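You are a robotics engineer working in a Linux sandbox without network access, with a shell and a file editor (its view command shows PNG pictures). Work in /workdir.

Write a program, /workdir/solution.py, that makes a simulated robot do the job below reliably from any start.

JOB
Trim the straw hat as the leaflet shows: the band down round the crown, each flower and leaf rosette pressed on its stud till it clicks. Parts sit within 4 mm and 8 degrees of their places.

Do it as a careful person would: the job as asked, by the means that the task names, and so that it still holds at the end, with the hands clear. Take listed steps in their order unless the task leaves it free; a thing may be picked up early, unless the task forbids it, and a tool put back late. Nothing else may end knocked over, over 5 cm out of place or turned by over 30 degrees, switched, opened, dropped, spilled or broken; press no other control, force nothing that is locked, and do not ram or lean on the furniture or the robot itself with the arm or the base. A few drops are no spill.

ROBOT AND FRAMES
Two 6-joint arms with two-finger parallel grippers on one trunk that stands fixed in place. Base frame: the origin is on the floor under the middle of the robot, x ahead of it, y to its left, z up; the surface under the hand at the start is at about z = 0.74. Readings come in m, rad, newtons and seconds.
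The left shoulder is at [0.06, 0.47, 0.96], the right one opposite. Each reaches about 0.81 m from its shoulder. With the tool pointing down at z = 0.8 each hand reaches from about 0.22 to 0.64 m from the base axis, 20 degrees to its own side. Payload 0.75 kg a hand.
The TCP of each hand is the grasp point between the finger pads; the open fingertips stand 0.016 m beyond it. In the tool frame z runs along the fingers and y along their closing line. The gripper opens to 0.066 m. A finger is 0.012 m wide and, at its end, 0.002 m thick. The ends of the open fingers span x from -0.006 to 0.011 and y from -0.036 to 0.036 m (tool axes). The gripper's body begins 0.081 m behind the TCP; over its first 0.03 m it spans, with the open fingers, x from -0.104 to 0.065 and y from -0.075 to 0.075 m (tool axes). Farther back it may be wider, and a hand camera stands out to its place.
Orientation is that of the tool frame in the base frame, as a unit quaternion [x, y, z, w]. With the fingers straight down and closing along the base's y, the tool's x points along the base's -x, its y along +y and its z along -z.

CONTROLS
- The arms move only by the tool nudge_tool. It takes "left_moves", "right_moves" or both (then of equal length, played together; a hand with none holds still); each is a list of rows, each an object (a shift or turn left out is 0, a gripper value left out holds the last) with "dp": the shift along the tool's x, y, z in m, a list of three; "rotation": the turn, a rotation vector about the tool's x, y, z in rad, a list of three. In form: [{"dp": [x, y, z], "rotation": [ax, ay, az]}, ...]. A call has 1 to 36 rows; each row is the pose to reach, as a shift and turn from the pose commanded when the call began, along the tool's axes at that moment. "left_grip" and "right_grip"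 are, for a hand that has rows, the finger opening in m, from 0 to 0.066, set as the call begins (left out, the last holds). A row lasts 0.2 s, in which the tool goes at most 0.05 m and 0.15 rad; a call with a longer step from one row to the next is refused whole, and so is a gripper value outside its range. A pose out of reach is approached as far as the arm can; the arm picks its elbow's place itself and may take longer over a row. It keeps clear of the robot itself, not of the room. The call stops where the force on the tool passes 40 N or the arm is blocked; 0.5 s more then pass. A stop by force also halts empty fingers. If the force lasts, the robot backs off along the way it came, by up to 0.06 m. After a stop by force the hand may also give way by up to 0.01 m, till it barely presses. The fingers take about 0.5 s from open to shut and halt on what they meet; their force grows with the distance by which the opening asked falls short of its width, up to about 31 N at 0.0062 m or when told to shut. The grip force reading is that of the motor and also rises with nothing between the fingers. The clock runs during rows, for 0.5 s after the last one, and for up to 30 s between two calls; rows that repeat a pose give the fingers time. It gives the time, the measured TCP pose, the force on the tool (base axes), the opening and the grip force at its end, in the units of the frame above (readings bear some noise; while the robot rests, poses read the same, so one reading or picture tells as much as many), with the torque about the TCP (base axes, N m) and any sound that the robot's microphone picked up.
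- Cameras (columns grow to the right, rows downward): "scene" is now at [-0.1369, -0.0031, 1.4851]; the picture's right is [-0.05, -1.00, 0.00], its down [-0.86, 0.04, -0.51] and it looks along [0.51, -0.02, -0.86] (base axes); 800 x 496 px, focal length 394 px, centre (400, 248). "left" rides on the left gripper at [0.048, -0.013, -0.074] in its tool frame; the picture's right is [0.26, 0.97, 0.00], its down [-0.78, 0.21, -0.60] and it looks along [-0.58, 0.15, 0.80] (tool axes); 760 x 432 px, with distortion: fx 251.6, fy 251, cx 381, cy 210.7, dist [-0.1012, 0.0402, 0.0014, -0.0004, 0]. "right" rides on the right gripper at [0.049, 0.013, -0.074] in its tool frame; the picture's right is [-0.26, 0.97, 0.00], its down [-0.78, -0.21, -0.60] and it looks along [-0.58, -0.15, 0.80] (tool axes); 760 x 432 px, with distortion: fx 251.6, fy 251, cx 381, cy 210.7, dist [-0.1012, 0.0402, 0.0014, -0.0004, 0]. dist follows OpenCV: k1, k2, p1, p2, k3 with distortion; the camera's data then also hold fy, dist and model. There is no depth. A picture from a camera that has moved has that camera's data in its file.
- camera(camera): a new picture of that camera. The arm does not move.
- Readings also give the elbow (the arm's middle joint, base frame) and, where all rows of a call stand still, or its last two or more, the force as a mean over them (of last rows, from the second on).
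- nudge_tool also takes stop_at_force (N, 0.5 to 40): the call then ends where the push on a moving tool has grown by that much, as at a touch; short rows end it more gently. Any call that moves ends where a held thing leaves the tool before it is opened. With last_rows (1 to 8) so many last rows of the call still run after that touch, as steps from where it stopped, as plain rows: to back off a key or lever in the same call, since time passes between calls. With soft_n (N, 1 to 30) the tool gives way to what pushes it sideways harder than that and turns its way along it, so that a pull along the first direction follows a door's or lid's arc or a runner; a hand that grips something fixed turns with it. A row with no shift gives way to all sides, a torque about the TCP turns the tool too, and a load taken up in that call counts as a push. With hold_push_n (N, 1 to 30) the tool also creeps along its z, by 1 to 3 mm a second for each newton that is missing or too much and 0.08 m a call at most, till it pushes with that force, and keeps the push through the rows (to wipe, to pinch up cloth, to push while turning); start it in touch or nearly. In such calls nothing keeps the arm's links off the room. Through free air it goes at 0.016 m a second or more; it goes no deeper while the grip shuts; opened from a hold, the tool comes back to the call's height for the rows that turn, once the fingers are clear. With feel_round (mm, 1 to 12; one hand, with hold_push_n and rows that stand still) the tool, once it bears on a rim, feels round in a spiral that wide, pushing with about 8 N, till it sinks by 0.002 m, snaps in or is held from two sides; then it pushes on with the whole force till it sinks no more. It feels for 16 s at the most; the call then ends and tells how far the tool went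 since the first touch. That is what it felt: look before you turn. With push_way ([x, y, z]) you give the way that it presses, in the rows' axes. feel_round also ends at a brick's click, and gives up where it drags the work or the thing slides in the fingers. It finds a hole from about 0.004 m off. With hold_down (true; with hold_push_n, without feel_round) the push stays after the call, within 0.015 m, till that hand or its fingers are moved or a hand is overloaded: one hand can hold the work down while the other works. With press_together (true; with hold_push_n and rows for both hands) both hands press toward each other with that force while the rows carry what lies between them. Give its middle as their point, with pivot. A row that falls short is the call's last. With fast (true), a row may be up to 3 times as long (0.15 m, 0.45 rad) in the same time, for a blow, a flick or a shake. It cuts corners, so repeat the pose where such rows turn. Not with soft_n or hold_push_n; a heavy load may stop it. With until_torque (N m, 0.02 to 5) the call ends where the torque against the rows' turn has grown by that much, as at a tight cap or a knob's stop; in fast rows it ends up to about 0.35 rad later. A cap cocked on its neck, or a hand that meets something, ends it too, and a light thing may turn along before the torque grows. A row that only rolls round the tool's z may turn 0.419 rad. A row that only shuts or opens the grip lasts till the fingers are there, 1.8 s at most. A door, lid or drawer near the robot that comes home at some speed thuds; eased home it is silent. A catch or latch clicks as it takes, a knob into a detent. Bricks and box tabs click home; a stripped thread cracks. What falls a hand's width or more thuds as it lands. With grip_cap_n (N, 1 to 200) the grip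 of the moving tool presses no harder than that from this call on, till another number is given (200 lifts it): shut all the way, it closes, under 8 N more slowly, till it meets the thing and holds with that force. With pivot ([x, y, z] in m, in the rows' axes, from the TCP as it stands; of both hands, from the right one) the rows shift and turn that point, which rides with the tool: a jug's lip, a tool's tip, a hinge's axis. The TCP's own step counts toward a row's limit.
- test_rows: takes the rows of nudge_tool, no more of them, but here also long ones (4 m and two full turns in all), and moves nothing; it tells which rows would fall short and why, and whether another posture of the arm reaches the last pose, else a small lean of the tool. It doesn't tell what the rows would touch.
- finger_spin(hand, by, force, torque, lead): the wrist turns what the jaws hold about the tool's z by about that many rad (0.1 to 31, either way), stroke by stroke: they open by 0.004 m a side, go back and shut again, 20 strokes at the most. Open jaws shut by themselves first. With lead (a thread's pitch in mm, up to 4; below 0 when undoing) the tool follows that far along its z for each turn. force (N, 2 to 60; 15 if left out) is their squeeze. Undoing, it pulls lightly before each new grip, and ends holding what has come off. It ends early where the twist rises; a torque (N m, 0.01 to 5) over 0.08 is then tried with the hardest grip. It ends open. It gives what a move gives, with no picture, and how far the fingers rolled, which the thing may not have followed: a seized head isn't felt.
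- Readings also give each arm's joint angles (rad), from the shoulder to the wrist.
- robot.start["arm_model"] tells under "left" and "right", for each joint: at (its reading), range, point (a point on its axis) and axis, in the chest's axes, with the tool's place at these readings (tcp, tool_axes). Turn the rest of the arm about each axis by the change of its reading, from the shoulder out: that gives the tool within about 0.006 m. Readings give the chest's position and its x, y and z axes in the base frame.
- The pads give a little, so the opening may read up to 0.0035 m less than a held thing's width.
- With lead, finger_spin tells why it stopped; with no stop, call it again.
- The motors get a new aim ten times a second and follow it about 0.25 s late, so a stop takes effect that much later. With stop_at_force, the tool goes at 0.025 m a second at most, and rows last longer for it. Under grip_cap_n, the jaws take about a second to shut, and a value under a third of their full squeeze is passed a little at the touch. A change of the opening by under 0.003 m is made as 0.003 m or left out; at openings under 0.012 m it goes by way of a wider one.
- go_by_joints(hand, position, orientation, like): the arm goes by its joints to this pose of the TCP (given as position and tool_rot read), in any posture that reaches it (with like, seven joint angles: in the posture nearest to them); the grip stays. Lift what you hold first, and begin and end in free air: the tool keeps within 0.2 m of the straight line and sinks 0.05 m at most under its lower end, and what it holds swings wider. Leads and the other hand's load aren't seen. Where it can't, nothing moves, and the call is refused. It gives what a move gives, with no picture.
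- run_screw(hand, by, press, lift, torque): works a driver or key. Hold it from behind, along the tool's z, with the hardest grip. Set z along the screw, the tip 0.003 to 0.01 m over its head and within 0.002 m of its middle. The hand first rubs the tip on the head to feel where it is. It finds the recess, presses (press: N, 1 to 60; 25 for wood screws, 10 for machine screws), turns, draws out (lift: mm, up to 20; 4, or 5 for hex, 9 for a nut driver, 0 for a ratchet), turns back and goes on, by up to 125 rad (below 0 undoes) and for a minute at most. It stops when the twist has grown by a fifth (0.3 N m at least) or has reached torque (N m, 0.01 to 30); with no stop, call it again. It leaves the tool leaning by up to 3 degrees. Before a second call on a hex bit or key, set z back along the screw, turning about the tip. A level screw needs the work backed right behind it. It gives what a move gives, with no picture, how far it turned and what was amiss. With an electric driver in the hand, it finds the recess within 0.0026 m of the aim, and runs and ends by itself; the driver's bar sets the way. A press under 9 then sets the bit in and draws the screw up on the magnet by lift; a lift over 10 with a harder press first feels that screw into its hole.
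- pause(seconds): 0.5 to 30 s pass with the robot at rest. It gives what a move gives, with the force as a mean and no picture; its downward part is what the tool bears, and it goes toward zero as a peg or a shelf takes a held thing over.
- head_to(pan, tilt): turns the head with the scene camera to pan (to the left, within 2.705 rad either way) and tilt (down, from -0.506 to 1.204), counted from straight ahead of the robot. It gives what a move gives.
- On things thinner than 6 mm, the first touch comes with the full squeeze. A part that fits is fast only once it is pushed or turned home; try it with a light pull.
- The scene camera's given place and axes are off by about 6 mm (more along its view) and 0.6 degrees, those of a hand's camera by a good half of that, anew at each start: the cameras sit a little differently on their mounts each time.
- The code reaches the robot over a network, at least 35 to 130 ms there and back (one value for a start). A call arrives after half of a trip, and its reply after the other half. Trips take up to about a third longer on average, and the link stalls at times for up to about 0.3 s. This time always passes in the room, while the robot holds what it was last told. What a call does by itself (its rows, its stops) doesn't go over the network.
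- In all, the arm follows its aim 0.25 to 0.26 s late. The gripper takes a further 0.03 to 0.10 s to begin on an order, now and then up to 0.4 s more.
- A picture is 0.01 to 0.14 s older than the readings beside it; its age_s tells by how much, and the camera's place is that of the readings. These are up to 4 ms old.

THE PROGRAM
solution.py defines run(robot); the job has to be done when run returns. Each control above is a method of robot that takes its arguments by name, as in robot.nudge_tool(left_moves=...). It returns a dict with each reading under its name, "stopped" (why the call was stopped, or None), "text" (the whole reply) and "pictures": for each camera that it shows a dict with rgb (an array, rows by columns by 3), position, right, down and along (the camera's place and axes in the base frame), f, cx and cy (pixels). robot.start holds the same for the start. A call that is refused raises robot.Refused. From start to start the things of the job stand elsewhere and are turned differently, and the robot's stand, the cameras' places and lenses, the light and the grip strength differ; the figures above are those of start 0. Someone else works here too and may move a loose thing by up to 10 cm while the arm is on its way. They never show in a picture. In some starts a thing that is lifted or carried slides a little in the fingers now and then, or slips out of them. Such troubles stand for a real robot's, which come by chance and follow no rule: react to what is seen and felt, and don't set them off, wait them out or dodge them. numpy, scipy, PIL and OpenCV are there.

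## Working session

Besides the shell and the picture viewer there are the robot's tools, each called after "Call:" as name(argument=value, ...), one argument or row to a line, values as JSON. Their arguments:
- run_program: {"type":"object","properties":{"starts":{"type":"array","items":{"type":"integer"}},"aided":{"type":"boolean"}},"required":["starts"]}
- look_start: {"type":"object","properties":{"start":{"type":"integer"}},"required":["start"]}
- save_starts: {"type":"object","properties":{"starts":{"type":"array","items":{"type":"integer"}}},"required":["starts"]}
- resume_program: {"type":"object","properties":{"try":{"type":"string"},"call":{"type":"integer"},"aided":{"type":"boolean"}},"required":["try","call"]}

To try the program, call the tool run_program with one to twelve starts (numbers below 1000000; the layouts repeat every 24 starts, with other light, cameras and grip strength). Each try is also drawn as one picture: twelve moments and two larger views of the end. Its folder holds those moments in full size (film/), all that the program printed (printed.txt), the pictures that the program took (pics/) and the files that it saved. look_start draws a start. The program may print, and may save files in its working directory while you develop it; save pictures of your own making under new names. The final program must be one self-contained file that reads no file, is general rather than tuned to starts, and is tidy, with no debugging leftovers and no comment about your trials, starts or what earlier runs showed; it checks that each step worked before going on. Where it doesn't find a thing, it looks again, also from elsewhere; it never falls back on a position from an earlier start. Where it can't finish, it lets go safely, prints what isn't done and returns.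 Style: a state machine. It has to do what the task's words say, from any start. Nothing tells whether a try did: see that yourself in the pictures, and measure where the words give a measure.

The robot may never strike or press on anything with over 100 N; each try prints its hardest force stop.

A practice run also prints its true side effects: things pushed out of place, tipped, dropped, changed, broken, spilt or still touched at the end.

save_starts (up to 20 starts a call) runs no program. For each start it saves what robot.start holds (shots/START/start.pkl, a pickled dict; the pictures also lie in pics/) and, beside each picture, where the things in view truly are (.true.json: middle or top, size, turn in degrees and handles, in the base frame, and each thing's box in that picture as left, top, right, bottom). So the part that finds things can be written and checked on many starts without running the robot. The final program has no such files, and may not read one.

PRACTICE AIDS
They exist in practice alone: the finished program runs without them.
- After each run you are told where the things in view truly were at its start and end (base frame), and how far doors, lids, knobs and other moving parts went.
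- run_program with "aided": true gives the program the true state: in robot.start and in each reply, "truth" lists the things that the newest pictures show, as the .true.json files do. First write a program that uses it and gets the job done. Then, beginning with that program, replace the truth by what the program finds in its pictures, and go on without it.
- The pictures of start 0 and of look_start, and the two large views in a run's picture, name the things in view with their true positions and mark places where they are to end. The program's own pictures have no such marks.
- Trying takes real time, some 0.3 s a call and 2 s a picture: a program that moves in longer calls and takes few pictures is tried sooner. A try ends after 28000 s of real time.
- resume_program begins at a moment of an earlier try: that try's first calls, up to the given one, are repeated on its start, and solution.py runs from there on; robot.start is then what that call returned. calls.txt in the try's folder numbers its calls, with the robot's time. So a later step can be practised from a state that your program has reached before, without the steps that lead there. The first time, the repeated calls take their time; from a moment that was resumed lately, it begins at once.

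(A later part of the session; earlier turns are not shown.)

View /tmp/a.png

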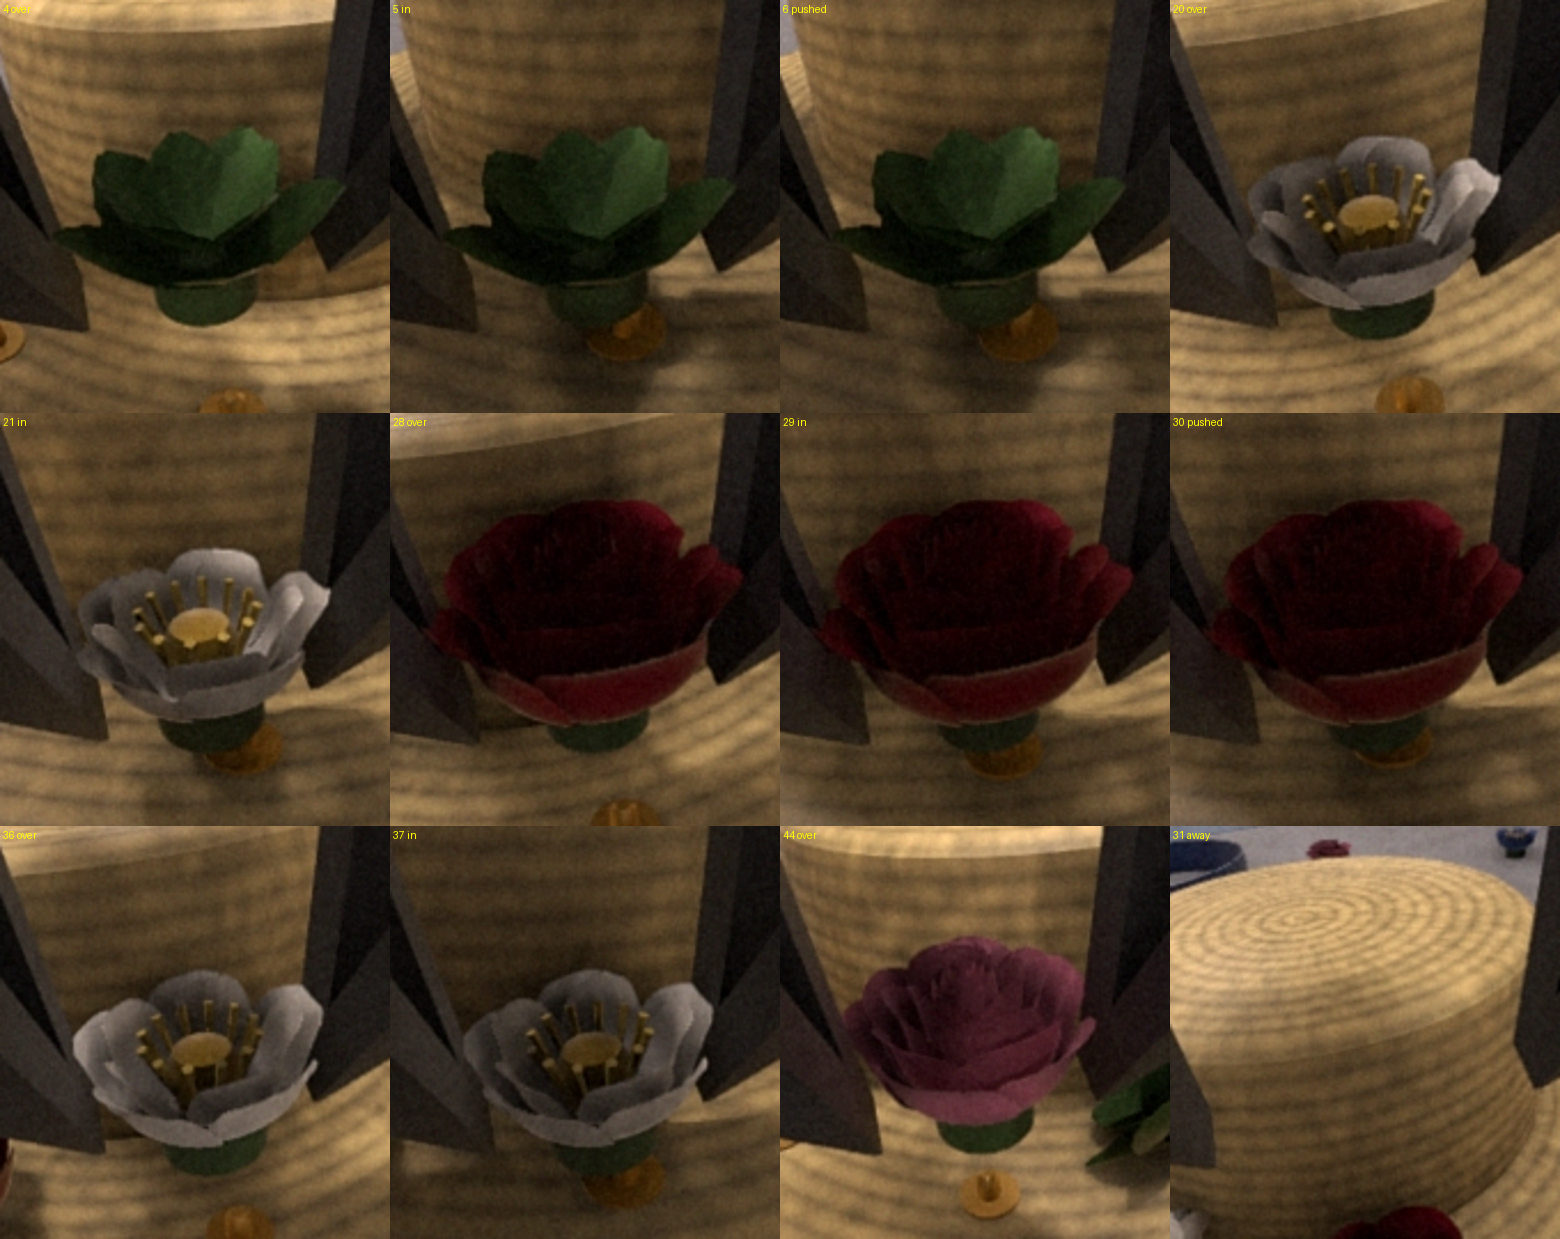

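```bash
cd /workdir; ls; ls dev dev/src runs; cat dev/mk.sh; cat dev/src/a_geometry.py dev/src/b_vision.py
```

```text
dev
pics
runs
shots
solution.py
start0
dev:
e1.py
e2.py
e3.py
e4.py
finger_fit.py
geo.py
geo2.py
geofit.py
hatfit.py
kinid.py
kinid2.py
lagfit.py
lib0.py
lib1.py
load.py
mk.sh
mont.py
show.py
src

dev/src:
a_geometry.py
b_vision.py
c_arm.py
x1.py
x2.py
x3.py
x_common.py

runs:
003_start4
004_start4
005_start8
006_start13
006_start17
006_start8
007_start8
008_start8
009_start8
010_start8
011_start8
#!/bin/bash
cd /workdir/dev/src; cat a_geometry.py b_vision.py c_arm.py x_common.py $1.py > /workdir/solution.py
import cv2
import numpy as np
from scipy.ndimage import gaussian_filter1d, map_coordinates
from scipy.optimize import least_squares
from scipy.spatial.transform import Rotation

# Sizes in metres; heights count from the table top unless they name it.
TABLE = 0.74
BRIM_RADIUS, BRIM_HEIGHT = 0.150, 0.004
CROWN_RADIUS, CROWN_HEIGHT = 0.085, 0.076
HAT_PROFILE = np.array(
    [[0.148, 0.0], [0.150, 0.002], [0.148, 0.004]]
    + [[0.085 - 0.002 * u, 0.004 + 0.068 * u] for u in np.linspace(0, 1, 8)]
    + [[0.078, 0.076]])
STUD_CIRCLE, STUD_STEP = 0.120, np.pi / 6
STUD_DISC_RADIUS, STUD_DISC_HEIGHT = 0.007, 0.0044

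UP = np.array([0.0, 0.0, 1.0])
FINGERS_DOWN = np.diag([-1.0, 1.0, -1.0])


def expm(vector):
    return Rotation.from_rotvec(vector).as_matrix()


def logm(matrix):
    return Rotation.from_matrix(matrix).as_rotvec()


def orthonormal(matrix):
    u, _, v = np.linalg.svd(matrix)
    return u @ v


def unit(vectors):
    return vectors / (np.linalg.norm(vectors, axis=-1, keepdims=True) + 1e-12)


def wrap(angle):
    return (angle + np.pi) % (2 * np.pi) - np.pi


def heading(angle):
    return np.array([np.cos(angle), np.sin(angle), 0.0])


def bearing(vector):
    return np.arctan2(vector[1], vector[0])


def above(point, height):
    return np.array([point[0], point[1], TABLE + height])


def tool_axes(yaw, lean=0.0):
    """The tool whose camera faces along yaw, its fingers leaning that way from straight down."""
    return expm(yaw * UP) @ expm([0.0, -lean, 0.0]) @ FINGERS_DOWN


def sample(image, pixels):
    return map_coordinates(image, [pixels[..., 1], pixels[..., 0]], order=1, mode="nearest")


def stud_point(hat, index, height=STUD_DISC_HEIGHT):
    """A stud of the hat at (x, y, direction of the middle stud); index runs from -4 to 4."""
    return above(hat, height) + STUD_CIRCLE * heading(hat[2] + index * STUD_STEP)


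class View:
    """A picture with its camera's axes (as columns) and place."""

    def __init__(self, picture, axes=None, place=None):
        self.picture = picture
        self.rgb = picture["rgb"]
        if axes is None:
            axes = orthonormal(np.array([picture["right"], picture["down"], picture["along"]]).T)
            place = np.array(picture["position"], float)
        self.axes, self.place = axes, place
        self.focal = np.array([picture["f"], picture.get("fy", picture["f"])])
        self.centre = np.array([picture["cx"], picture["cy"]])
        self.distortion = np.array(picture.get("dist", np.zeros(5)), float)

    def shifted(self, change):
        """The same picture with the camera moved by change[:3] and turned by change[3:]."""
        return View(self.picture, expm(change[3:]) @ self.axes, self.place + change[:3])

    def project(self, points):
        local = (np.asarray(points) - self.place) @ self.axes
        depth = np.maximum(local[..., 2], 1e-3)
        x, y = local[..., 0] / depth, local[..., 1] / depth
        k1, k2, p1, p2, k3 = self.distortion
        r2 = np.minimum(x * x + y * y, 6.0)
        gain = 1 + r2 * (k1 + r2 * (k2 + r2 * k3))
        x, y = (x * gain + 2 * p1 * x * y + p2 * (r2 + 2 * x * x),
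                y * gain + p1 * (r2 + 2 * y * y) + 2 * p2 * x * y)
        return np.stack([x, y], -1) * self.focal + self.centre

    def contains(self, pixels, margin=6):
        size = np.array(self.rgb.shape[1::-1])
        return np.all((pixels > margin) & (pixels < size - 1 - margin), axis=-1)

    def local_rays(self, pixels):
        if len(pixels) == 0:
            return np.zeros((0, 3))
        normal = (np.asarray(pixels, float) - self.centre) / self.focal
        normal = cv2.undistortPointsIter(normal.reshape(-1, 1, 2), np.eye(3), self.distortion,
                                         None, None, (3, 30, 1e-9)).reshape(-1, 2)
        return unit(np.c_[normal, np.ones(len(normal))])

    def on_level(self, pixels, height):
        """Where the rays of these pixels meet the level at this height."""
        rays = self.local_rays(pixels) @ self.axes.T
        reach = (TABLE + height - self.place[2]) / np.minimum(rays[:, 2], -1e-3)
        return self.place + rays * reach[:, None]

    def plan(self, middle, half, step, image=None):
        """The level square round a point as a picture: columns along x, rows along y."""
        count = int(round(half / step))
        x, y = np.meshgrid(*[np.arange(-count, count + 1) * step] * 2)
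        pixels = self.project(middle + np.dstack([x, y, np.zeros_like(x)])).astype(np.float32)
        image = self.rgb if image is None else image
        return cv2.remap(image.astype(np.float32), pixels[..., 0], pixels[..., 1], cv2.INTER_LINEAR)


# ---------------------------------------------------------------- the hand camera on its mount

def finger_edges(gap):
    """The finger edges that the hand camera sees: (start, end, side), in the tool frame."""
    edges = []
    for side in (-1, 1):
        def corner(x, y, z):
            return np.array([x / 1000, side * (gap / 2 + y / 1000), z / 1000])
        edges += [(corner(-15.56, 3.75, -24.74), corner(-1.27, -0.17, 15.26), side),
                  (corner(-1.27, -0.17, 15.26), corner(8.42, -0.17, 15.26), side),
                  (corner(8.42, 2.12, 15.26), corner(11.78, 8.59, -0.74), side)]
    return edges


def edge_offsets(profiles, offsets, span):
    """The sub-pixel place and the height of the steepest rise along each profile."""
    rise = profiles[:, span:] - profiles[:, :-span]
    weight = np.clip(rise - 0.6 * rise.max(1, keepdims=True), 0, None)
    middles = (offsets[span:] + offsets[:-span]) / 2
    return (weight * middles).sum(1) / (weight.sum(1) + 1e-9), rise.max(1)


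def fit_camera_mount(view, gap):
    """Corrects a view in the tool frame by its empty fingers. Gives (view, share of edge found)."""
    edges = finger_edges(gap)
    points, normals, owner = [], [], []
    for index, (start, end, side) in enumerate(edges):
        shares = np.linspace(0.2, 0.8, 10) if index % 3 == 1 else np.linspace(0.08, 0.92, 24)
        line = start + (end - start) * shares[:, None]
        way = unit(view.project(line + 0.01 * (end - start)) - view.project(line))
        points.append(line)
        normals.append(side * np.c_[way[:, 1], -way[:, 0]])
        owner += [index] * len(line)
    points, normals, owner = np.vstack(points), np.vstack(normals), np.array(owner)
    grey = cv2.GaussianBlur(view.rgb.astype(np.float32).mean(2), (0, 0), 0.6)

    steps = np.arange(-0.0135, 0.0136, 0.0015)
    shifts = np.stack(np.meshgrid(steps, steps, steps), -1).reshape(-1, 3)
    pixels = view.project(points[None, ::2] - shifts[:, None])
    level = np.log(grey + 20)
    contrast = sample(level, pixels + 4 * normals[::2]) - sample(level, pixels - 4 * normals[::2])
    change = np.r_[shifts[np.clip(contrast, -0.5, 0.5).mean(1).argmax()], np.zeros(3)]

    def misfit(change, rays, lines):
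        moved = view.shifted(change)
        planes = unit(np.array([np.cross(a - moved.place, b - moved.place) for a, b, _ in edges]))
        return np.r_[np.sum((rays @ moved.axes.T) * planes[lines], 1) * view.focal[0],
                     change / np.repeat([0.016, 0.013], 3)]

    for width in (7, 4, 3):
        pixels = view.shifted(change).project(points)
        offsets = np.arange(-width, width + 0.01, 0.25)
        profiles = sample(grey, pixels[:, None] + normals[:, None] * offsets[:, None])
        found, rise = edge_offsets(profiles, offsets, 8)
        good = rise > 12
        rays = view.local_rays((pixels + normals * found[:, None])[good])
        fit = least_squares(misfit, change, args=(rays, owner[good]), loss="cauchy", f_scale=0.5,
                            x_scale="jac")
        change = fit.x
    return view.shifted(change), np.sum(np.abs(fit.fun[:-6]) < 0.6) / len(points)


# ---------------------------------------------------------------- the hat

def straw_outline(view, hat):
    """Rays (camera frame) along the hat's outline where the bare table lies behind it."""
    image = cv2.GaussianBlur(view.rgb.astype(np.float32), (0, 0), 0.6)
    yellow = np.log((image[..., 1] + 8) / (image[..., 2] + 8))
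    light = image.mean(2)
    plain = (light > 65) & (yellow < 0.25)
    if plain.sum() < 500:
        return np.zeros((0, 3))
    table = np.median(yellow[plain])
    mask = cv2.morphologyEx(((yellow > table + 0.25) & (light > 33)).astype(np.uint8),
                            cv2.MORPH_OPEN, np.ones((3, 3)))
    tint = image[..., 1] - image[..., 2] * np.exp(table)
    offsets = np.arange(-5, 5.01, 0.25)
    outline = [np.zeros((0, 2))]
    for contour in cv2.findContours(mask, cv2.RETR_EXTERNAL, cv2.CHAIN_APPROX_NONE)[0]:
        area = cv2.contourArea(contour, True)
        if abs(area) < 3000:
            continue
        line = gaussian_filter1d(contour[:, 0].astype(float), 3, axis=0, mode="wrap")
        way = unit(np.roll(line, -1, 0) - np.roll(line, 1, 0))
        outward = np.sign(area) * np.c_[way[:, 1], -way[:, 0]]
        across = line[:, None] + outward[:, None] * offsets[:, None]
        profiles = sample(tint, across)
        found, _ = edge_offsets(-profiles, offsets, 4)
        good = ((sample(light, across[:, -1]) > 55) & (np.abs(profiles[:, -1]) < 8)
                & (np.abs(found) < 3) & view.contains(line))
        outline.append((line + outward * found[:, None])[good][::3])
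    rays = view.local_rays(np.vstack(outline))
    return rays[np.abs(outline_misfit(view, rays, hat, metric=True)) < 0.13]


def outline_misfit(view, rays, hat, metric=False):
    """How far outside the hat's surface each ray passes, in pixels or in metres."""
    rays = rays @ view.axes.T
    reach = (TABLE + HAT_PROFILE[:, 1] - view.place[2]) / np.minimum(rays[:, 2:], -1e-3)
    spots = view.place[:2] + rays[:, None, :2] * reach[..., None] - hat[:2]
    outside = np.linalg.norm(spots, axis=2) - HAT_PROFILE[:, 0]
    row, nearest = np.arange(len(rays)), outside.argmin(1)
    if metric:
        return outside[row, nearest]
    radial = unit(spots[row, nearest])
    normal = unit(np.cross(np.c_[-radial[:, 1], radial[:, 0], np.zeros(len(rays))], rays))
    slant = np.abs(np.sum(normal[:, :2] * radial, 1))
    return outside[row, nearest] * slant / reach[row, nearest] * view.focal[0]


def find_stud(view, guess, search):
    """Looks for the rim of a stud's disc near a point. Gives its middle, or None."""
    step = 0.0004
    patch = view.plan(guess, search + 0.011, step)
    level = np.log(cv2.GaussianBlur(patch, (0, 0), 1.0) + 8)
    colour = np.dstack([level[..., 1] - level[..., 2], level[..., 0] - level[..., 1], level[..., 1]])
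    usable = (patch[..., 0] > 50) & (colour[..., 0] > 0.5 * np.median(colour[..., 0]) - 0.5)
    usable = cv2.erode(usable.astype(np.uint8), np.ones((7, 7))) > 0
    if usable.mean() < 0.3:
        return None
    grain = np.vstack([(colour[5:] - colour[:-5])[usable[5:] & usable[:-5]],
                       (colour[:, 5:] - colour[:, :-5])[usable[:, 5:] & usable[:, :-5]]])
    typical = grain
    for _ in range(4):
        whiten = np.linalg.cholesky(np.linalg.inv(typical.T @ typical / len(typical) + 2e-5 * np.eye(3)))
        typical = grain[np.sum((grain @ whiten) ** 2, 1) < 9]
    colour, usable = (colour @ whiten).astype(np.float32), usable.astype(np.float32)

    count = int(round(search / step))
    corner = patch.shape[0] // 2 - count

    def displaced(image, offset):
        warp = np.c_[np.eye(2), corner + offset / step]
        return cv2.warpAffine(image, warp, (2 * count + 1,) * 2,
                              flags=cv2.INTER_LINEAR | cv2.WARP_INVERSE_MAP)

    sight = guess - view.place
    pin_hides_rim = np.linalg.norm(sight[:2]) > -0.4 * sight[2]
    scores = []
    for angle in np.arange(32) * np.pi / 16:
        way = heading(angle)[:2]
        if pin_hides_rim and way @ unit(sight[:2]) > 0.85:
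            continue
        jump = (displaced(colour, way * (STUD_DISC_RADIUS + 0.0007))
                - displaced(colour, way * (STUD_DISC_RADIUS - 0.0007)))
        scores.append(displaced(usable, way * STUD_DISC_RADIUS) * np.log1p(np.sum(jump ** 2, 2) / 3))
    score = cv2.GaussianBlur(np.mean(scores, 0), (0, 0), 0.7)
    row, column = np.unravel_index(score.argmax(), score.shape)
    if min(row, column) == 0 or max(row, column) == 2 * count or score.max() - np.median(score) < 1.15:
        return None
    peak = [index + 0.5 * (a - c) / (a - 2 * b + c) - count
            for index, (a, b, c) in ((column, score[row, column - 1:column + 2]),
                                     (row, score[row - 1:row + 2, column]))]
    return guess + step * np.r_[peak, 0.0]


def crown_hides(view, hat, point):
    top = (TABLE + CROWN_HEIGHT - point[2]) / (view.place[2] - point[2])
    sight = point + (view.place - point) * np.linspace(0, min(top, 1.0), 20)[:, None]
    return np.linalg.norm(sight[:, :2] - hat[:2], axis=1).min() < CROWN_RADIUS + 0.012


def fit_hat(view, hat, free_studs, doubt, search):
    """Places a hand camera against the hat by its outline and its free studs.

    doubt is the expected error of the view's place and turn. Gives the corrected view, the
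    information matrix that the picture holds on it, and the studs seen; None without a good fit.
    """
    rays = straw_outline(view, hat)
    if len(rays) < 40:
        return None
    seen = {}

    def misfit(change):
        moved = view.shifted(change)
        studs = [2 * (moved.project(stud_point(hat, index)) - pixel) for index, pixel in seen.items()]
        return np.concatenate([outline_misfit(moved, rays, hat)] + studs
                              + [0.3 * change / np.repeat(doubt, 3)])

    def solve(change, scales):
        for scale in scales:
            fit = least_squares(misfit, change, loss="cauchy", f_scale=scale, x_scale="jac", max_nfev=25)
            change = fit.x
        return fit

    fit = solve(np.zeros(6), (8, 2, 0.5))
    rays = rays[np.abs(fit.fun[:len(rays)]) < 1.0]
    if len(rays) < 40:
        return None
    moved = view.shifted(fit.x)
    turns = {}
    for index in free_studs:
        guess = stud_point(hat, index)
        if (np.linalg.norm(guess - moved.place) < 0.25 and moved.contains(moved.project(guess), 15)
                and not crown_hides(moved, hat, guess)):
            stud = find_stud(moved, guess, search)
            if stud is not None and abs(np.linalg.norm(stud[:2] - hat[:2]) - STUD_CIRCLE) < 0.003:
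                seen[index] = moved.project(stud)
                turns[index] = wrap(bearing(guess[:2] - hat[:2]) - bearing(stud[:2] - hat[:2]))
    change = fit.x
    if seen:
        turn = sorted(turns.values())[len(turns) // 2]
        seen = {index: pixel for index, pixel in seen.items() if abs(turns[index] - turn) < 0.02}
        spin, middle = expm(turn * UP), above(hat, 0.0)
        change = np.r_[middle + spin @ (moved.place - middle) - view.place, logm(spin @ expm(change[3:]))]
    fit = solve(change, (2, 0.7))
    slope = fit.jac[:-6]
    return view.shifted(fit.x), slope.T @ slope / 0.3 ** 2, sorted(seen)
```

```bash
cd /workdir; cat dev/src/c_arm.py; cat dev/src/x_common.py; cat dev/src/x3.py; cat dev/load.py dev/show.py
```

```text
# ---------------------------------------------------------------- the arms

JOINTS = [0, 1, 3, 4, 5, 6]
# Expected errors of an arm's model: joint zeros, shift of its base, shift and turn of its
# tool, tilt of its base.
MODEL_DOUBT = np.r_[np.radians([1.2, 1.0, 1.0, 3, 3, 4]), [0.007, 0.007, 0.003], [0.0008] * 3,
                    [0.004] * 3, [0.011] * 2]
STIFFNESS = np.array([250.0, 250.0, 250.0, 80.0, 80.0, 80.0])   # N m per rad


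class Chain:
    """An arm's kinematics as its readings tell them."""

    def __init__(self, start, hand):
        model, chest = start["arm_model"][hand], np.array(start["chest position"])
        self.rest = np.array(model["at"])[JOINTS]
        self.limits = np.array(model["range"])[JOINTS]
        self.points = np.array(model["point"])[JOINTS] + chest
        self.ways = unit(np.array(model["axis"])[JOINTS])
        self.tcp = np.array(model["tcp"]) + chest
        self.axes = orthonormal(np.array(model["tool_axes"]).T)
        self.shoulder = self.points[1]

    def forward(self, angles):
        """The tool's place, axes and Jacobian."""
        turn, shift, points, ways = np.eye(3), np.zeros(3), [], []
        for point, way, step in zip(self.points, self.ways,
                                    expm(self.ways * (angles - self.rest)[:, None])):
            points.append(turn @ point + shift)
            ways.append(turn @ way)
            shift = shift + turn @ (point - step @ point)
            turn = turn @ step
        place, ways = turn @ self.tcp + shift, np.array(ways)
        return place, turn @ self.axes, np.vstack([np.cross(ways, place - np.array(points)).T, ways.T])

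    def inverse(self, place, axes, angles):
        """The joint angles for a pose, near the given ones; None where it is out of reach."""
        angles = np.array(angles, float)
        for _ in range(40):
            at, turned, jacobian = self.forward(angles)
            error = np.r_[place - at, logm(axes @ turned.T)]
            if np.abs(error).max() < 1e-6:
                return angles
            step = np.linalg.solve(jacobian.T @ jacobian + 1e-6 * np.eye(6), jacobian.T @ error)
            angles += step * min(1.0, 0.4 / np.abs(step).max())
            angles[2] = max(angles[2], 0.03)
        return None

    def corrected(self, angles, errors):
        """The tool's true pose at these readings, and how it changes with the model's errors."""
        place, axes, jacobian = self.forward(angles + errors[:6])
        tilt = expm(np.r_[errors[15:], 0.0])
        place, axes = tilt @ (place - self.shoulder), tilt @ axes
        slope = np.zeros((6, 17))
        slope[:, :6], slope[:3, 6:9], slope[:3, 9:12], slope[3:, 12:15] = jacobian, np.eye(3), axes, axes
        slope[:, 15:] = np.c_[np.cross(np.eye(3)[:2], place), np.eye(3)[:2]].T
        return place + self.shoulder + errors[6:9] + axes @ errors[9:12], axes @ expm(errors[12:15]), slope

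    def readings_for(self, place, axes, errors, near):
        """The joint readings at which the tool truly has this pose; None out of reach."""
        axes = axes @ expm(-errors[12:15])
        untilt = expm(np.r_[-errors[15:], 0.0])
        place = untilt @ (place - self.shoulder - errors[6:9] - axes @ errors[9:12]) + self.shoulder
        angles = self.inverse(place, untilt @ axes, near + errors[:6])
        return None if angles is None else angles - errors[:6]

    def lag(self, angles):
        """How far each joint sags from its command, and how far friction holds it back."""
        _, axes, jacobian = self.forward(angles)
        lever = -(jacobian[2] + np.cross(jacobian[3:].T, -0.1 * axes[:, 2])[:, 2])
        sag = lever * np.radians([0.0, 2.4, 1.1, 4.0, 4.0, 0.0])
        friction = np.radians([0.2, 0.15, 0.5, 0.25, 0.25, 0.22])
        friction[1] += np.radians(1.45) * abs(lever[1])
        return sag, friction


class Arm:
    """One arm with its gripper and camera. Poses given to it and by it are true ones."""

    def __init__(self, robot, hand):
        self.robot, self.hand = robot, hand
        self.side = 1 if hand == "left" else -1
        self.chain = Chain(robot.start, hand)
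        self.errors = np.zeros(len(MODEL_DOUBT))
        self.take(robot.start)
        self.command = self.angles - self.chain.lag(self.angles)[0]
        self.extra_lead = np.zeros((2, 6))
        self.mount = self.given_mount = None

    def take(self, reply):
        def reading(name):
            return np.array(reply[f"{self.hand}_{name}"], float)
        self.reply = reply
        self.read_pose = reading("position"), Rotation.from_quat(reading("tool_rot")).as_matrix()
        self.angles = reading("joint angles")[JOINTS]
        self.gap, self.force = float(reading("finger_gap")), reading("force")
        place, axes, jacobian = self.chain.forward(self.angles)
        weights = np.repeat([1 / 0.0002, 1 / 0.0008], 3)
        error = np.r_[self.read_pose[0] - place, logm(self.read_pose[1] @ axes.T)] * weights
        slope = jacobian * weights[:, None]
        self.angles += np.linalg.solve(slope.T @ slope + np.eye(6) / 0.0008 ** 2, slope.T @ error)

    def pose(self):
        return self.chain.corrected(self.angles, self.errors)[:2]

    def angles_for(self, place, axes, near=None):
        return self.chain.readings_for(place, axes, self.errors, self.angles if near is None else near)

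    def send(self, commands, grip=None, **options):
        """Plays commands, given as joint angles, as rows. Tells whether they all ran."""
        steps, previous = [], self.command
        for command in commands:
            (start, frame, _), (end, axes, _) = self.chain.forward(previous), self.chain.forward(command)
            count = int(1 + max(np.linalg.norm(end - start) / 0.04, np.linalg.norm(logm(frame.T @ axes)) / 0.125))
            steps += [previous + (command - previous) * (n + 1) / count for n in range(count)]
            previous = command
        if grip is not None:
            options[f"{self.hand}_grip"] = float(np.clip(grip, 0.0, 0.066))
        for first in range(0, len(steps), 36):
            origin, frame, _ = self.chain.forward(self.command)
            poses = [self.chain.forward(step) for step in steps[first:first + 36]]
            options[f"{self.hand}_moves"] = [
                {"dp": (frame.T @ (place - origin)).tolist(), "rotation": logm(frame.T @ axes).tolist()}
                for place, axes, _ in poses]
            self.take(self.robot.nudge_tool(**options))
            self.command = steps[first:first + 36][-1]
            if self.reply["stopped"]:
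                self.command = self.angles
                return False
        return True

    def jump(self, place, axes):
        angles = self.angles_for(place, axes)
        angles = angles - self.chain.lag(angles)[0]
        place, axes, _ = self.chain.forward(angles)
        self.take(self.robot.go_by_joints(hand=self.hand, position=place.tolist(),
                                          orientation=Rotation.from_matrix(axes).as_quat().tolist(),
                                          like=np.insert(self.angles, 2, 0.0).tolist()))
        self.command = angles

    def led(self, angles, way):
        """The command that brings the joints to these angles when they move this way (-1 to 1)."""
        sag, friction = self.chain.lag(angles)
        return angles - sag + way * friction + self.extra_lead.T[np.arange(6), (way > 0) * 1] * np.abs(way) \
            + self.extra_lead.mean(0) * (1 - np.abs(way))

    def move(self, place, axes=None, grip=None, step=0.025, rest=1, **options):
        """Goes along the straight line to a pose, leading each joint by its sag and friction."""
        origin, frame = self.pose()
        axes = frame if axes is None else axes
        turn = logm(frame.T @ axes)
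        count = int(1 + max(np.linalg.norm(place - origin) / step, np.linalg.norm(turn) / 0.1))
        angles, commands = self.angles, []
        for share in np.arange(1, count + 1) / count:
            previous = angles
            angles = self.angles_for(origin + (place - origin) * share, frame @ expm(turn * share), angles)
            way = np.clip((angles - previous) / 0.0015, -1, 1)
            commands.append(self.led(angles, way * (1.0 if step < 0.011 else 0.7)))
        return self.send(commands + commands[-1:] * rest, grip, **options)

    def creep(self, change, learn=True):
        """Turns the joints by a little, and learns from it how much lead their friction takes."""
        before, way = self.angles, np.clip(change / 0.0006, -1, 1)
        done = self.send([self.led(before + change, way)] * 2)
        short = before + change - self.angles
        for joint in np.flatnonzero((np.abs(way) == 1) & done & learn):
            stuck = abs(self.angles[joint] - before[joint]) < 0.0004
            lead = self.extra_lead[int(way[joint] > 0)]
            lead[joint] += 0.5 * short[joint] + (0.0004 * way[joint] if stuck else 0.0)
            lead[joint] = np.clip(lead[joint], -0.012, 0.012)
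        return done

    def step_for(self, point, shift):
        """The joint step that shifts a point of the tool a little, by shoulder and wrist alone."""
        _, axes, jacobian = self.chain.forward(self.angles)
        slope = (jacobian[:3] + np.cross(jacobian[3:].T, axes @ point).T) * np.array([0.12, 1, 0.12, 1, 1, 0])
        change = np.linalg.pinv(slope) @ shift * np.array([0.12, 1, 0.12, 1, 1, 0])
        return change

    def settle(self, place, axes, across=0.0015, along=0.002, tries=8):
        """Works the tool onto a pose nearby, against the joints' friction."""
        target = self.angles_for(place, axes)
        for n in range(tries):
            at, turned = self.pose()
            if (np.linalg.norm((place - at)[:2]) < across and abs(place[2] - at[2]) < along
                    and np.linalg.norm(logm(axes @ turned.T)) < 0.015):
                return n
            change = target - self.angles
            self.creep(np.where(np.abs(change) > 0.0012, change, 0.0))
        return -1

    def grip(self, opening, rows=3, **options):
        return self.send([self.command] * rows, opening, **options)

    def find_mount(self):
        view = View(self.robot.camera(camera=self.hand)["pictures"][self.hand])
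        place, axes = self.read_pose
        self.given_mount = View(view.picture, axes.T @ view.axes, axes.T @ (view.place - place))
        self.mount, share = fit_camera_mount(self.given_mount, self.gap)
        return share > 0.6

    def look(self):
        self.shot = self.robot.camera(camera=self.hand)
        picture = self.shot["pictures"][self.hand]
        given = View(picture)
        axes = given.axes @ self.given_mount.axes.T
        angles = self.chain.inverse(given.place - axes @ self.given_mount.place, axes, self.angles)
        if angles is not None:
            self.angles = angles
        place, axes = self.pose()
        return View(picture, axes @ self.mount.axes, place + axes @ self.mount.place)


import pickle
np.set_printoptions(precision=2, suppress=True, linewidth=220)
LOG = []
OUT = open('out.txt', 'w')
def say(*a): print(*a, file=OUT, flush=True)
def thing(rep, name): return [t for t in rep['truth'] if t['name'] == name]
def calibrate(arm, hat, samples):
    x = arm.errors.copy()
    for it in range(5):
        H = np.diag(1 / MODEL_DOUBT ** 2); b = -H @ x; res = []
        for angles, view, info in samples:
            p, R, S = arm.chain.corrected(angles, x); lever = R @ arm.mount.place
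            S = S.copy(); S[:3] += np.cross(S[3:].T, lever).T
            e = np.r_[view.place - p - lever, logm(view.axes @ (R @ arm.mount.axes).T)]
            W = np.linalg.inv(np.linalg.inv(info + np.eye(6)) + np.diag(np.repeat([0.0003, 0.0015], 3) ** 2))
            if it > 1: W = W / (1 + (e @ W @ e / 40) ** 2)
            H += S.T @ W @ S; b += S.T @ W @ e; res.append(e * np.repeat([1000, 57.3], 3))
        x = x + np.linalg.solve(H, b)
    arm.errors = x
    return np.array(res)
def hat_look(arm, hat, samples, free=range(-4, 5), first=False):
    v = arm.look(); f = fit_hat(v, hat, free, (0.03, 0.1) if first else (0.005, 0.02), 0.014 if first else 0.005)
    if f is None: say('no fit'); return v
    say('hatfit', (f[0].place - v.place) * 1000, np.degrees(logm(f[0].axes @ v.axes.T)), f[2])
    samples.append((arm.angles, f[0], f[1])); calibrate(arm, hat, samples); return f[0]
def snap(arm, tag, name=None, near=None):
    v = arm.look(); p, R = arm.pose()
    LOG.append(dict(tag=tag, h=arm.hand, picture=v.picture, axes=v.axes, place=v.place, p=p, R=R, gap=arm.gap, truth=arm.shot.get('truth'), mount=(arm.mount.axes, arm.mount.place)))
    t = ''
    if name:
        c = thing(arm.shot, name)
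        if c:
            c = min(c, key=lambda t: np.linalg.norm(np.array(t['centre']) - (p if near is None else near)))
            t = ('centre', np.array(c['centre']) * 1000, 'rel', (np.array(c['centre']) - p) * 1000, 'tilt', c['tilt'], 'yaw', c['yaw'], c['foot_top_z'])
        hh = thing(arm.shot, 'straw hat')
        if hh: t = tuple(t) + ('hat', hh[0]['centre'][:2], hh[0]['yaw'])
    say('  pic', len(LOG) - 1, tag, *t); return v
def state(arm, tag, ref=None):
    p, R = arm.pose(); rep = arm.reply
    extra = [l for l in rep['text'].split('\n') if not l.startswith(('t:', 'left_', 'right_', 'chest', 'head', 'left joints', 'right joints'))]
    say(f"t={rep['t']:.0f}", tag, ((p - (0 if ref is None else ref)) * 1000).round(1), 'z', np.degrees(R[:2, 2]).round(1), 'F', arm.force, 'gap', arm.gap, rep[arm.hand + '_finger_force'], rep['stopped'] or '', extra or '', {k: v for k, v in rep.items() if 'sound' in k} or '')
def setup(robot, hands=('right',)):
    arms = {h: Arm(robot, h) for h in ('left', 'right')}
    for a in arms.values():
        a.move(np.array([0.35, a.side * 0.45, 1.0]), FINGERS_DOWN); a.jump(np.array([0.35, a.side * 0.45, 0.97]), FINGERS_DOWN); a.send([a.command] * 2); say('mount', a.find_mount())
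    t = thing(robot.start, 'straw hat')[0]; hat = np.r_[t['centre'][:2], np.radians(t['yaw'] - 90)]
    S = {}
    for h in hands:
        a = arms[h]; S[h] = []
        for n, (ang, r, z, lean) in enumerate([(100, 0.17, 0.15, 0.2), (60, 0.2, 0.11, 0.45), (20, 0.16, 0.12, 0.0), (-10, 0.18, 0.10, 0.3), (35, 0.15, 0.09, 0.45), (110, 0.17, 0.09, 0.4)]):
            d = np.radians(180 - a.side * ang); a.move(above(hat, z) + r * heading(d), tool_axes(d - np.pi, lean), rest=3)
            hat_look(a, hat, S[h], first=n == 0)
        say(np.degrees(a.errors[:6]), a.errors[6:12] * 1000); say(calibrate(a, hat, S[h]))
        if len(hands) > 1: a.move(above(hat, 0.2) + 0.3 * heading(a.side * 2), tool_axes(-a.side * 0.8)); a.move(np.array([0.35, a.side * 0.45, 1.0]), FINGERS_DOWN)
    return arms, hat, S

TRACE = []
_send = Arm.send
def send(self, *a, **k):
    r = _send(self, *a, **k); J = self.chain.forward(self.angles)[2]
    TRACE.append(np.r_[self.side, self.reply['t'], self.angles, self.command, J.T @ np.r_[self.force, self.reply[self.hand + '_ft_torque']], self.force, self.chain.lag(self.angles)[0]]); return r
Arm.send = send
def run(robot):
    try: go(robot)
    finally: pickle.dump(LOG, open('log.pkl', 'wb')); np.save('trace.npy', np.array(TRACE))
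def go(robot):
    arms, hat, S = setup(robot); a = arms['right']
    todo = [t for t in robot.start['truth'] if t['size'][0] < 0.05 and t['centre'][1] < -0.1 and t['size'][2] > 0.02 and 'reel' not in t['name']]
    offs = [(0, 0), (0.002, 0), (0, 0.002), (-0.002, 0), (0.003, 0), (0, -0.003)]
    for t, k, off in zip(todo, (0, 1, 2, 3, 4, -1), offs):
        name = t['name']; c = np.array(t['centre']); say('=====', name, t, off)
        lean = 0.42; R = tool_axes(bearing(c - a.chain.shoulder) + (0.8 if c[0] < 0.35 else 0), lean)
        foot = R.T @ (-0.009 * UP) + [0.0035, 0, 0.0125]
        g = above(c, 0) - R @ foot
        a.move(a.pose()[0] * [1, 1, 0] + [0, 0, 0.87]); a.move(g + 0.1 * UP, R, grip=0.06); a.move(g + 0.03 * UP, R); snap(a, 'hover', name)
        a.move(g, R, step=0.008); say('settle', a.settle(g, R)); state(a, 'down', g); snap(a, 'down', name)
        a.grip(0.0, 6, grip_cap_n=200 if k % 2 == 0 else 20); state(a, 'grip', g); snap(a, 'grip', name)
        a.move(g + 0.1 * UP, R, step=0.01, rest=2); state(a, 'lift', g); snap(a, 'lift', name)
        p, Q = a.pose(); tt = min(thing(a.shot, name), key=lambda t: np.linalg.norm(t['centre'] - p)); foot = Q.T @ (np.array(tt['centre']) - UP * t['size'][2] / 2 - p); say('foot', foot * 1000)
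        s = stud_point(hat, k, 0.0); R = tool_axes(wrap(hat[2] + k * STUD_STEP + np.pi + (0.4 if k < 1 else 0)), lean)
        at = lambda h: s + h * UP - R @ foot
        a.move(at(0.10), R); a.move(at(0.035), R, step=0.01, rest=3); say('settle', a.settle(at(0.035), R))
        v = a.look(); f = fit_hat(v, hat, range(-4, 5), (0.005, 0.02), 0.005)
        if f: say('hatfit', (f[0].place - v.place) * 1000, np.degrees(logm(f[0].axes @ v.axes.T)), f[2])
        st = find_stud(v, stud_point(hat, k), 0.008); say('stud', None if st is None else (st - stud_point(hat, k)) * 1000)
        if st is not None: s = above(st, 0)
        snap(a, 'over', name)
        s = s + np.array(off[0] * heading(bearing(-R[:, 0])) + off[1] * R[:, 1])
        def where():
            p, Q = a.pose(); return p + Q @ foot - s
        a.move(at(0.02), R, step=0.004)
        for i in range(30):
            e = where(); lat = np.linalg.norm(e[:2]); say('   ', i, (e * 1000).round(1), a.force, a.reply['text'].count('heard'))
            if e[2] < 0.0075 or (e[2] < 0.0125 and a.force[2] > 5): break
            down = 0.002 if (lat < 0.0007 or e[2] > 0.016 or e[2] < 0.0115) else 0.0005 if e[2] > 0.0125 else 0
            a.creep(a.step_for(foot, np.r_[-0.8 * e[:2] * (e[2] > 0.011), -down]), learn=e[2] > 0.013)
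            if e[2] < 0.0115: 
                for j in range(4):
                    if where()[2] < 0.0075 or a.force[2] > 5: break
                    a.send([a.command + a.step_for(foot, -0.0015 * UP)] * 2); say('      ', (where() * 1000).round(1), a.force)
        snap(a, 'in', name)
        J = a.chain.forward(a.angles)[2]; J = J[:3] + np.cross(J[3:].T, a.pose()[1] @ foot).T
        for i in range(12):
            a.send([a.command - J.T @ (3 * UP) / STIFFNESS] * 2); say('   push', (where() * 1000).round(1), a.force, a.gap, a.reply['text'].split('heard')[1:])
            if 'heard' in a.reply['text'] or (where()[2] > 0.008 and a.force[2] > 9): break
        snap(a, 'pushed', name)
        a.send([a.led(a.angles, np.zeros(6))] * 3); state(a, 'relax', at(0))
        a.grip(a.gap + 0.014, 3); a.move(at(0.08), R, step=0.01); snap(a, 'away', name)
        t = thing(a.shot, 'straw hat')[0]; hat = np.r_[t['centre'][:2], np.radians(t['yaw'] - 90)]
    say(np.degrees(a.extra_lead))
import sys,pickle,time,glob; sys.path.insert(0,'/workdir/dev')
from mont import mont
exec(''.join(open(f'/workdir/dev/src/{f}.py').read() for f in ('a_geometry','b_vision','c_arm')))
np.set_printoptions(precision=2,suppress=True,linewidth=200)
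import sys,glob,pickle; sys.path.insert(0,'/workdir/dev')
from mont import mont
import argparse
a=argparse.ArgumentParser(); a.add_argument('ix',nargs='+',type=int); a.add_argument('-d',default=None); a.add_argument('-c',type=int,default=3); a.add_argument('-s',type=float,default=1); a.add_argument('--crop',default='200,60,560,400')
x=a.parse_args(); d=x.d or sorted(glob.glob('/workdir/runs/*'))[-1]
L=pickle.load(open(d+'/log.pkl','rb'))
mont([L[i]['picture']['rgb'] for i in x.ix],'/tmp/a.png',x.c,x.s,True,tuple(map(int,x.crop.split(','))) if x.crop!='0' else None,[f"{i} {L[i]['tag']}" for i in x.ix])
```

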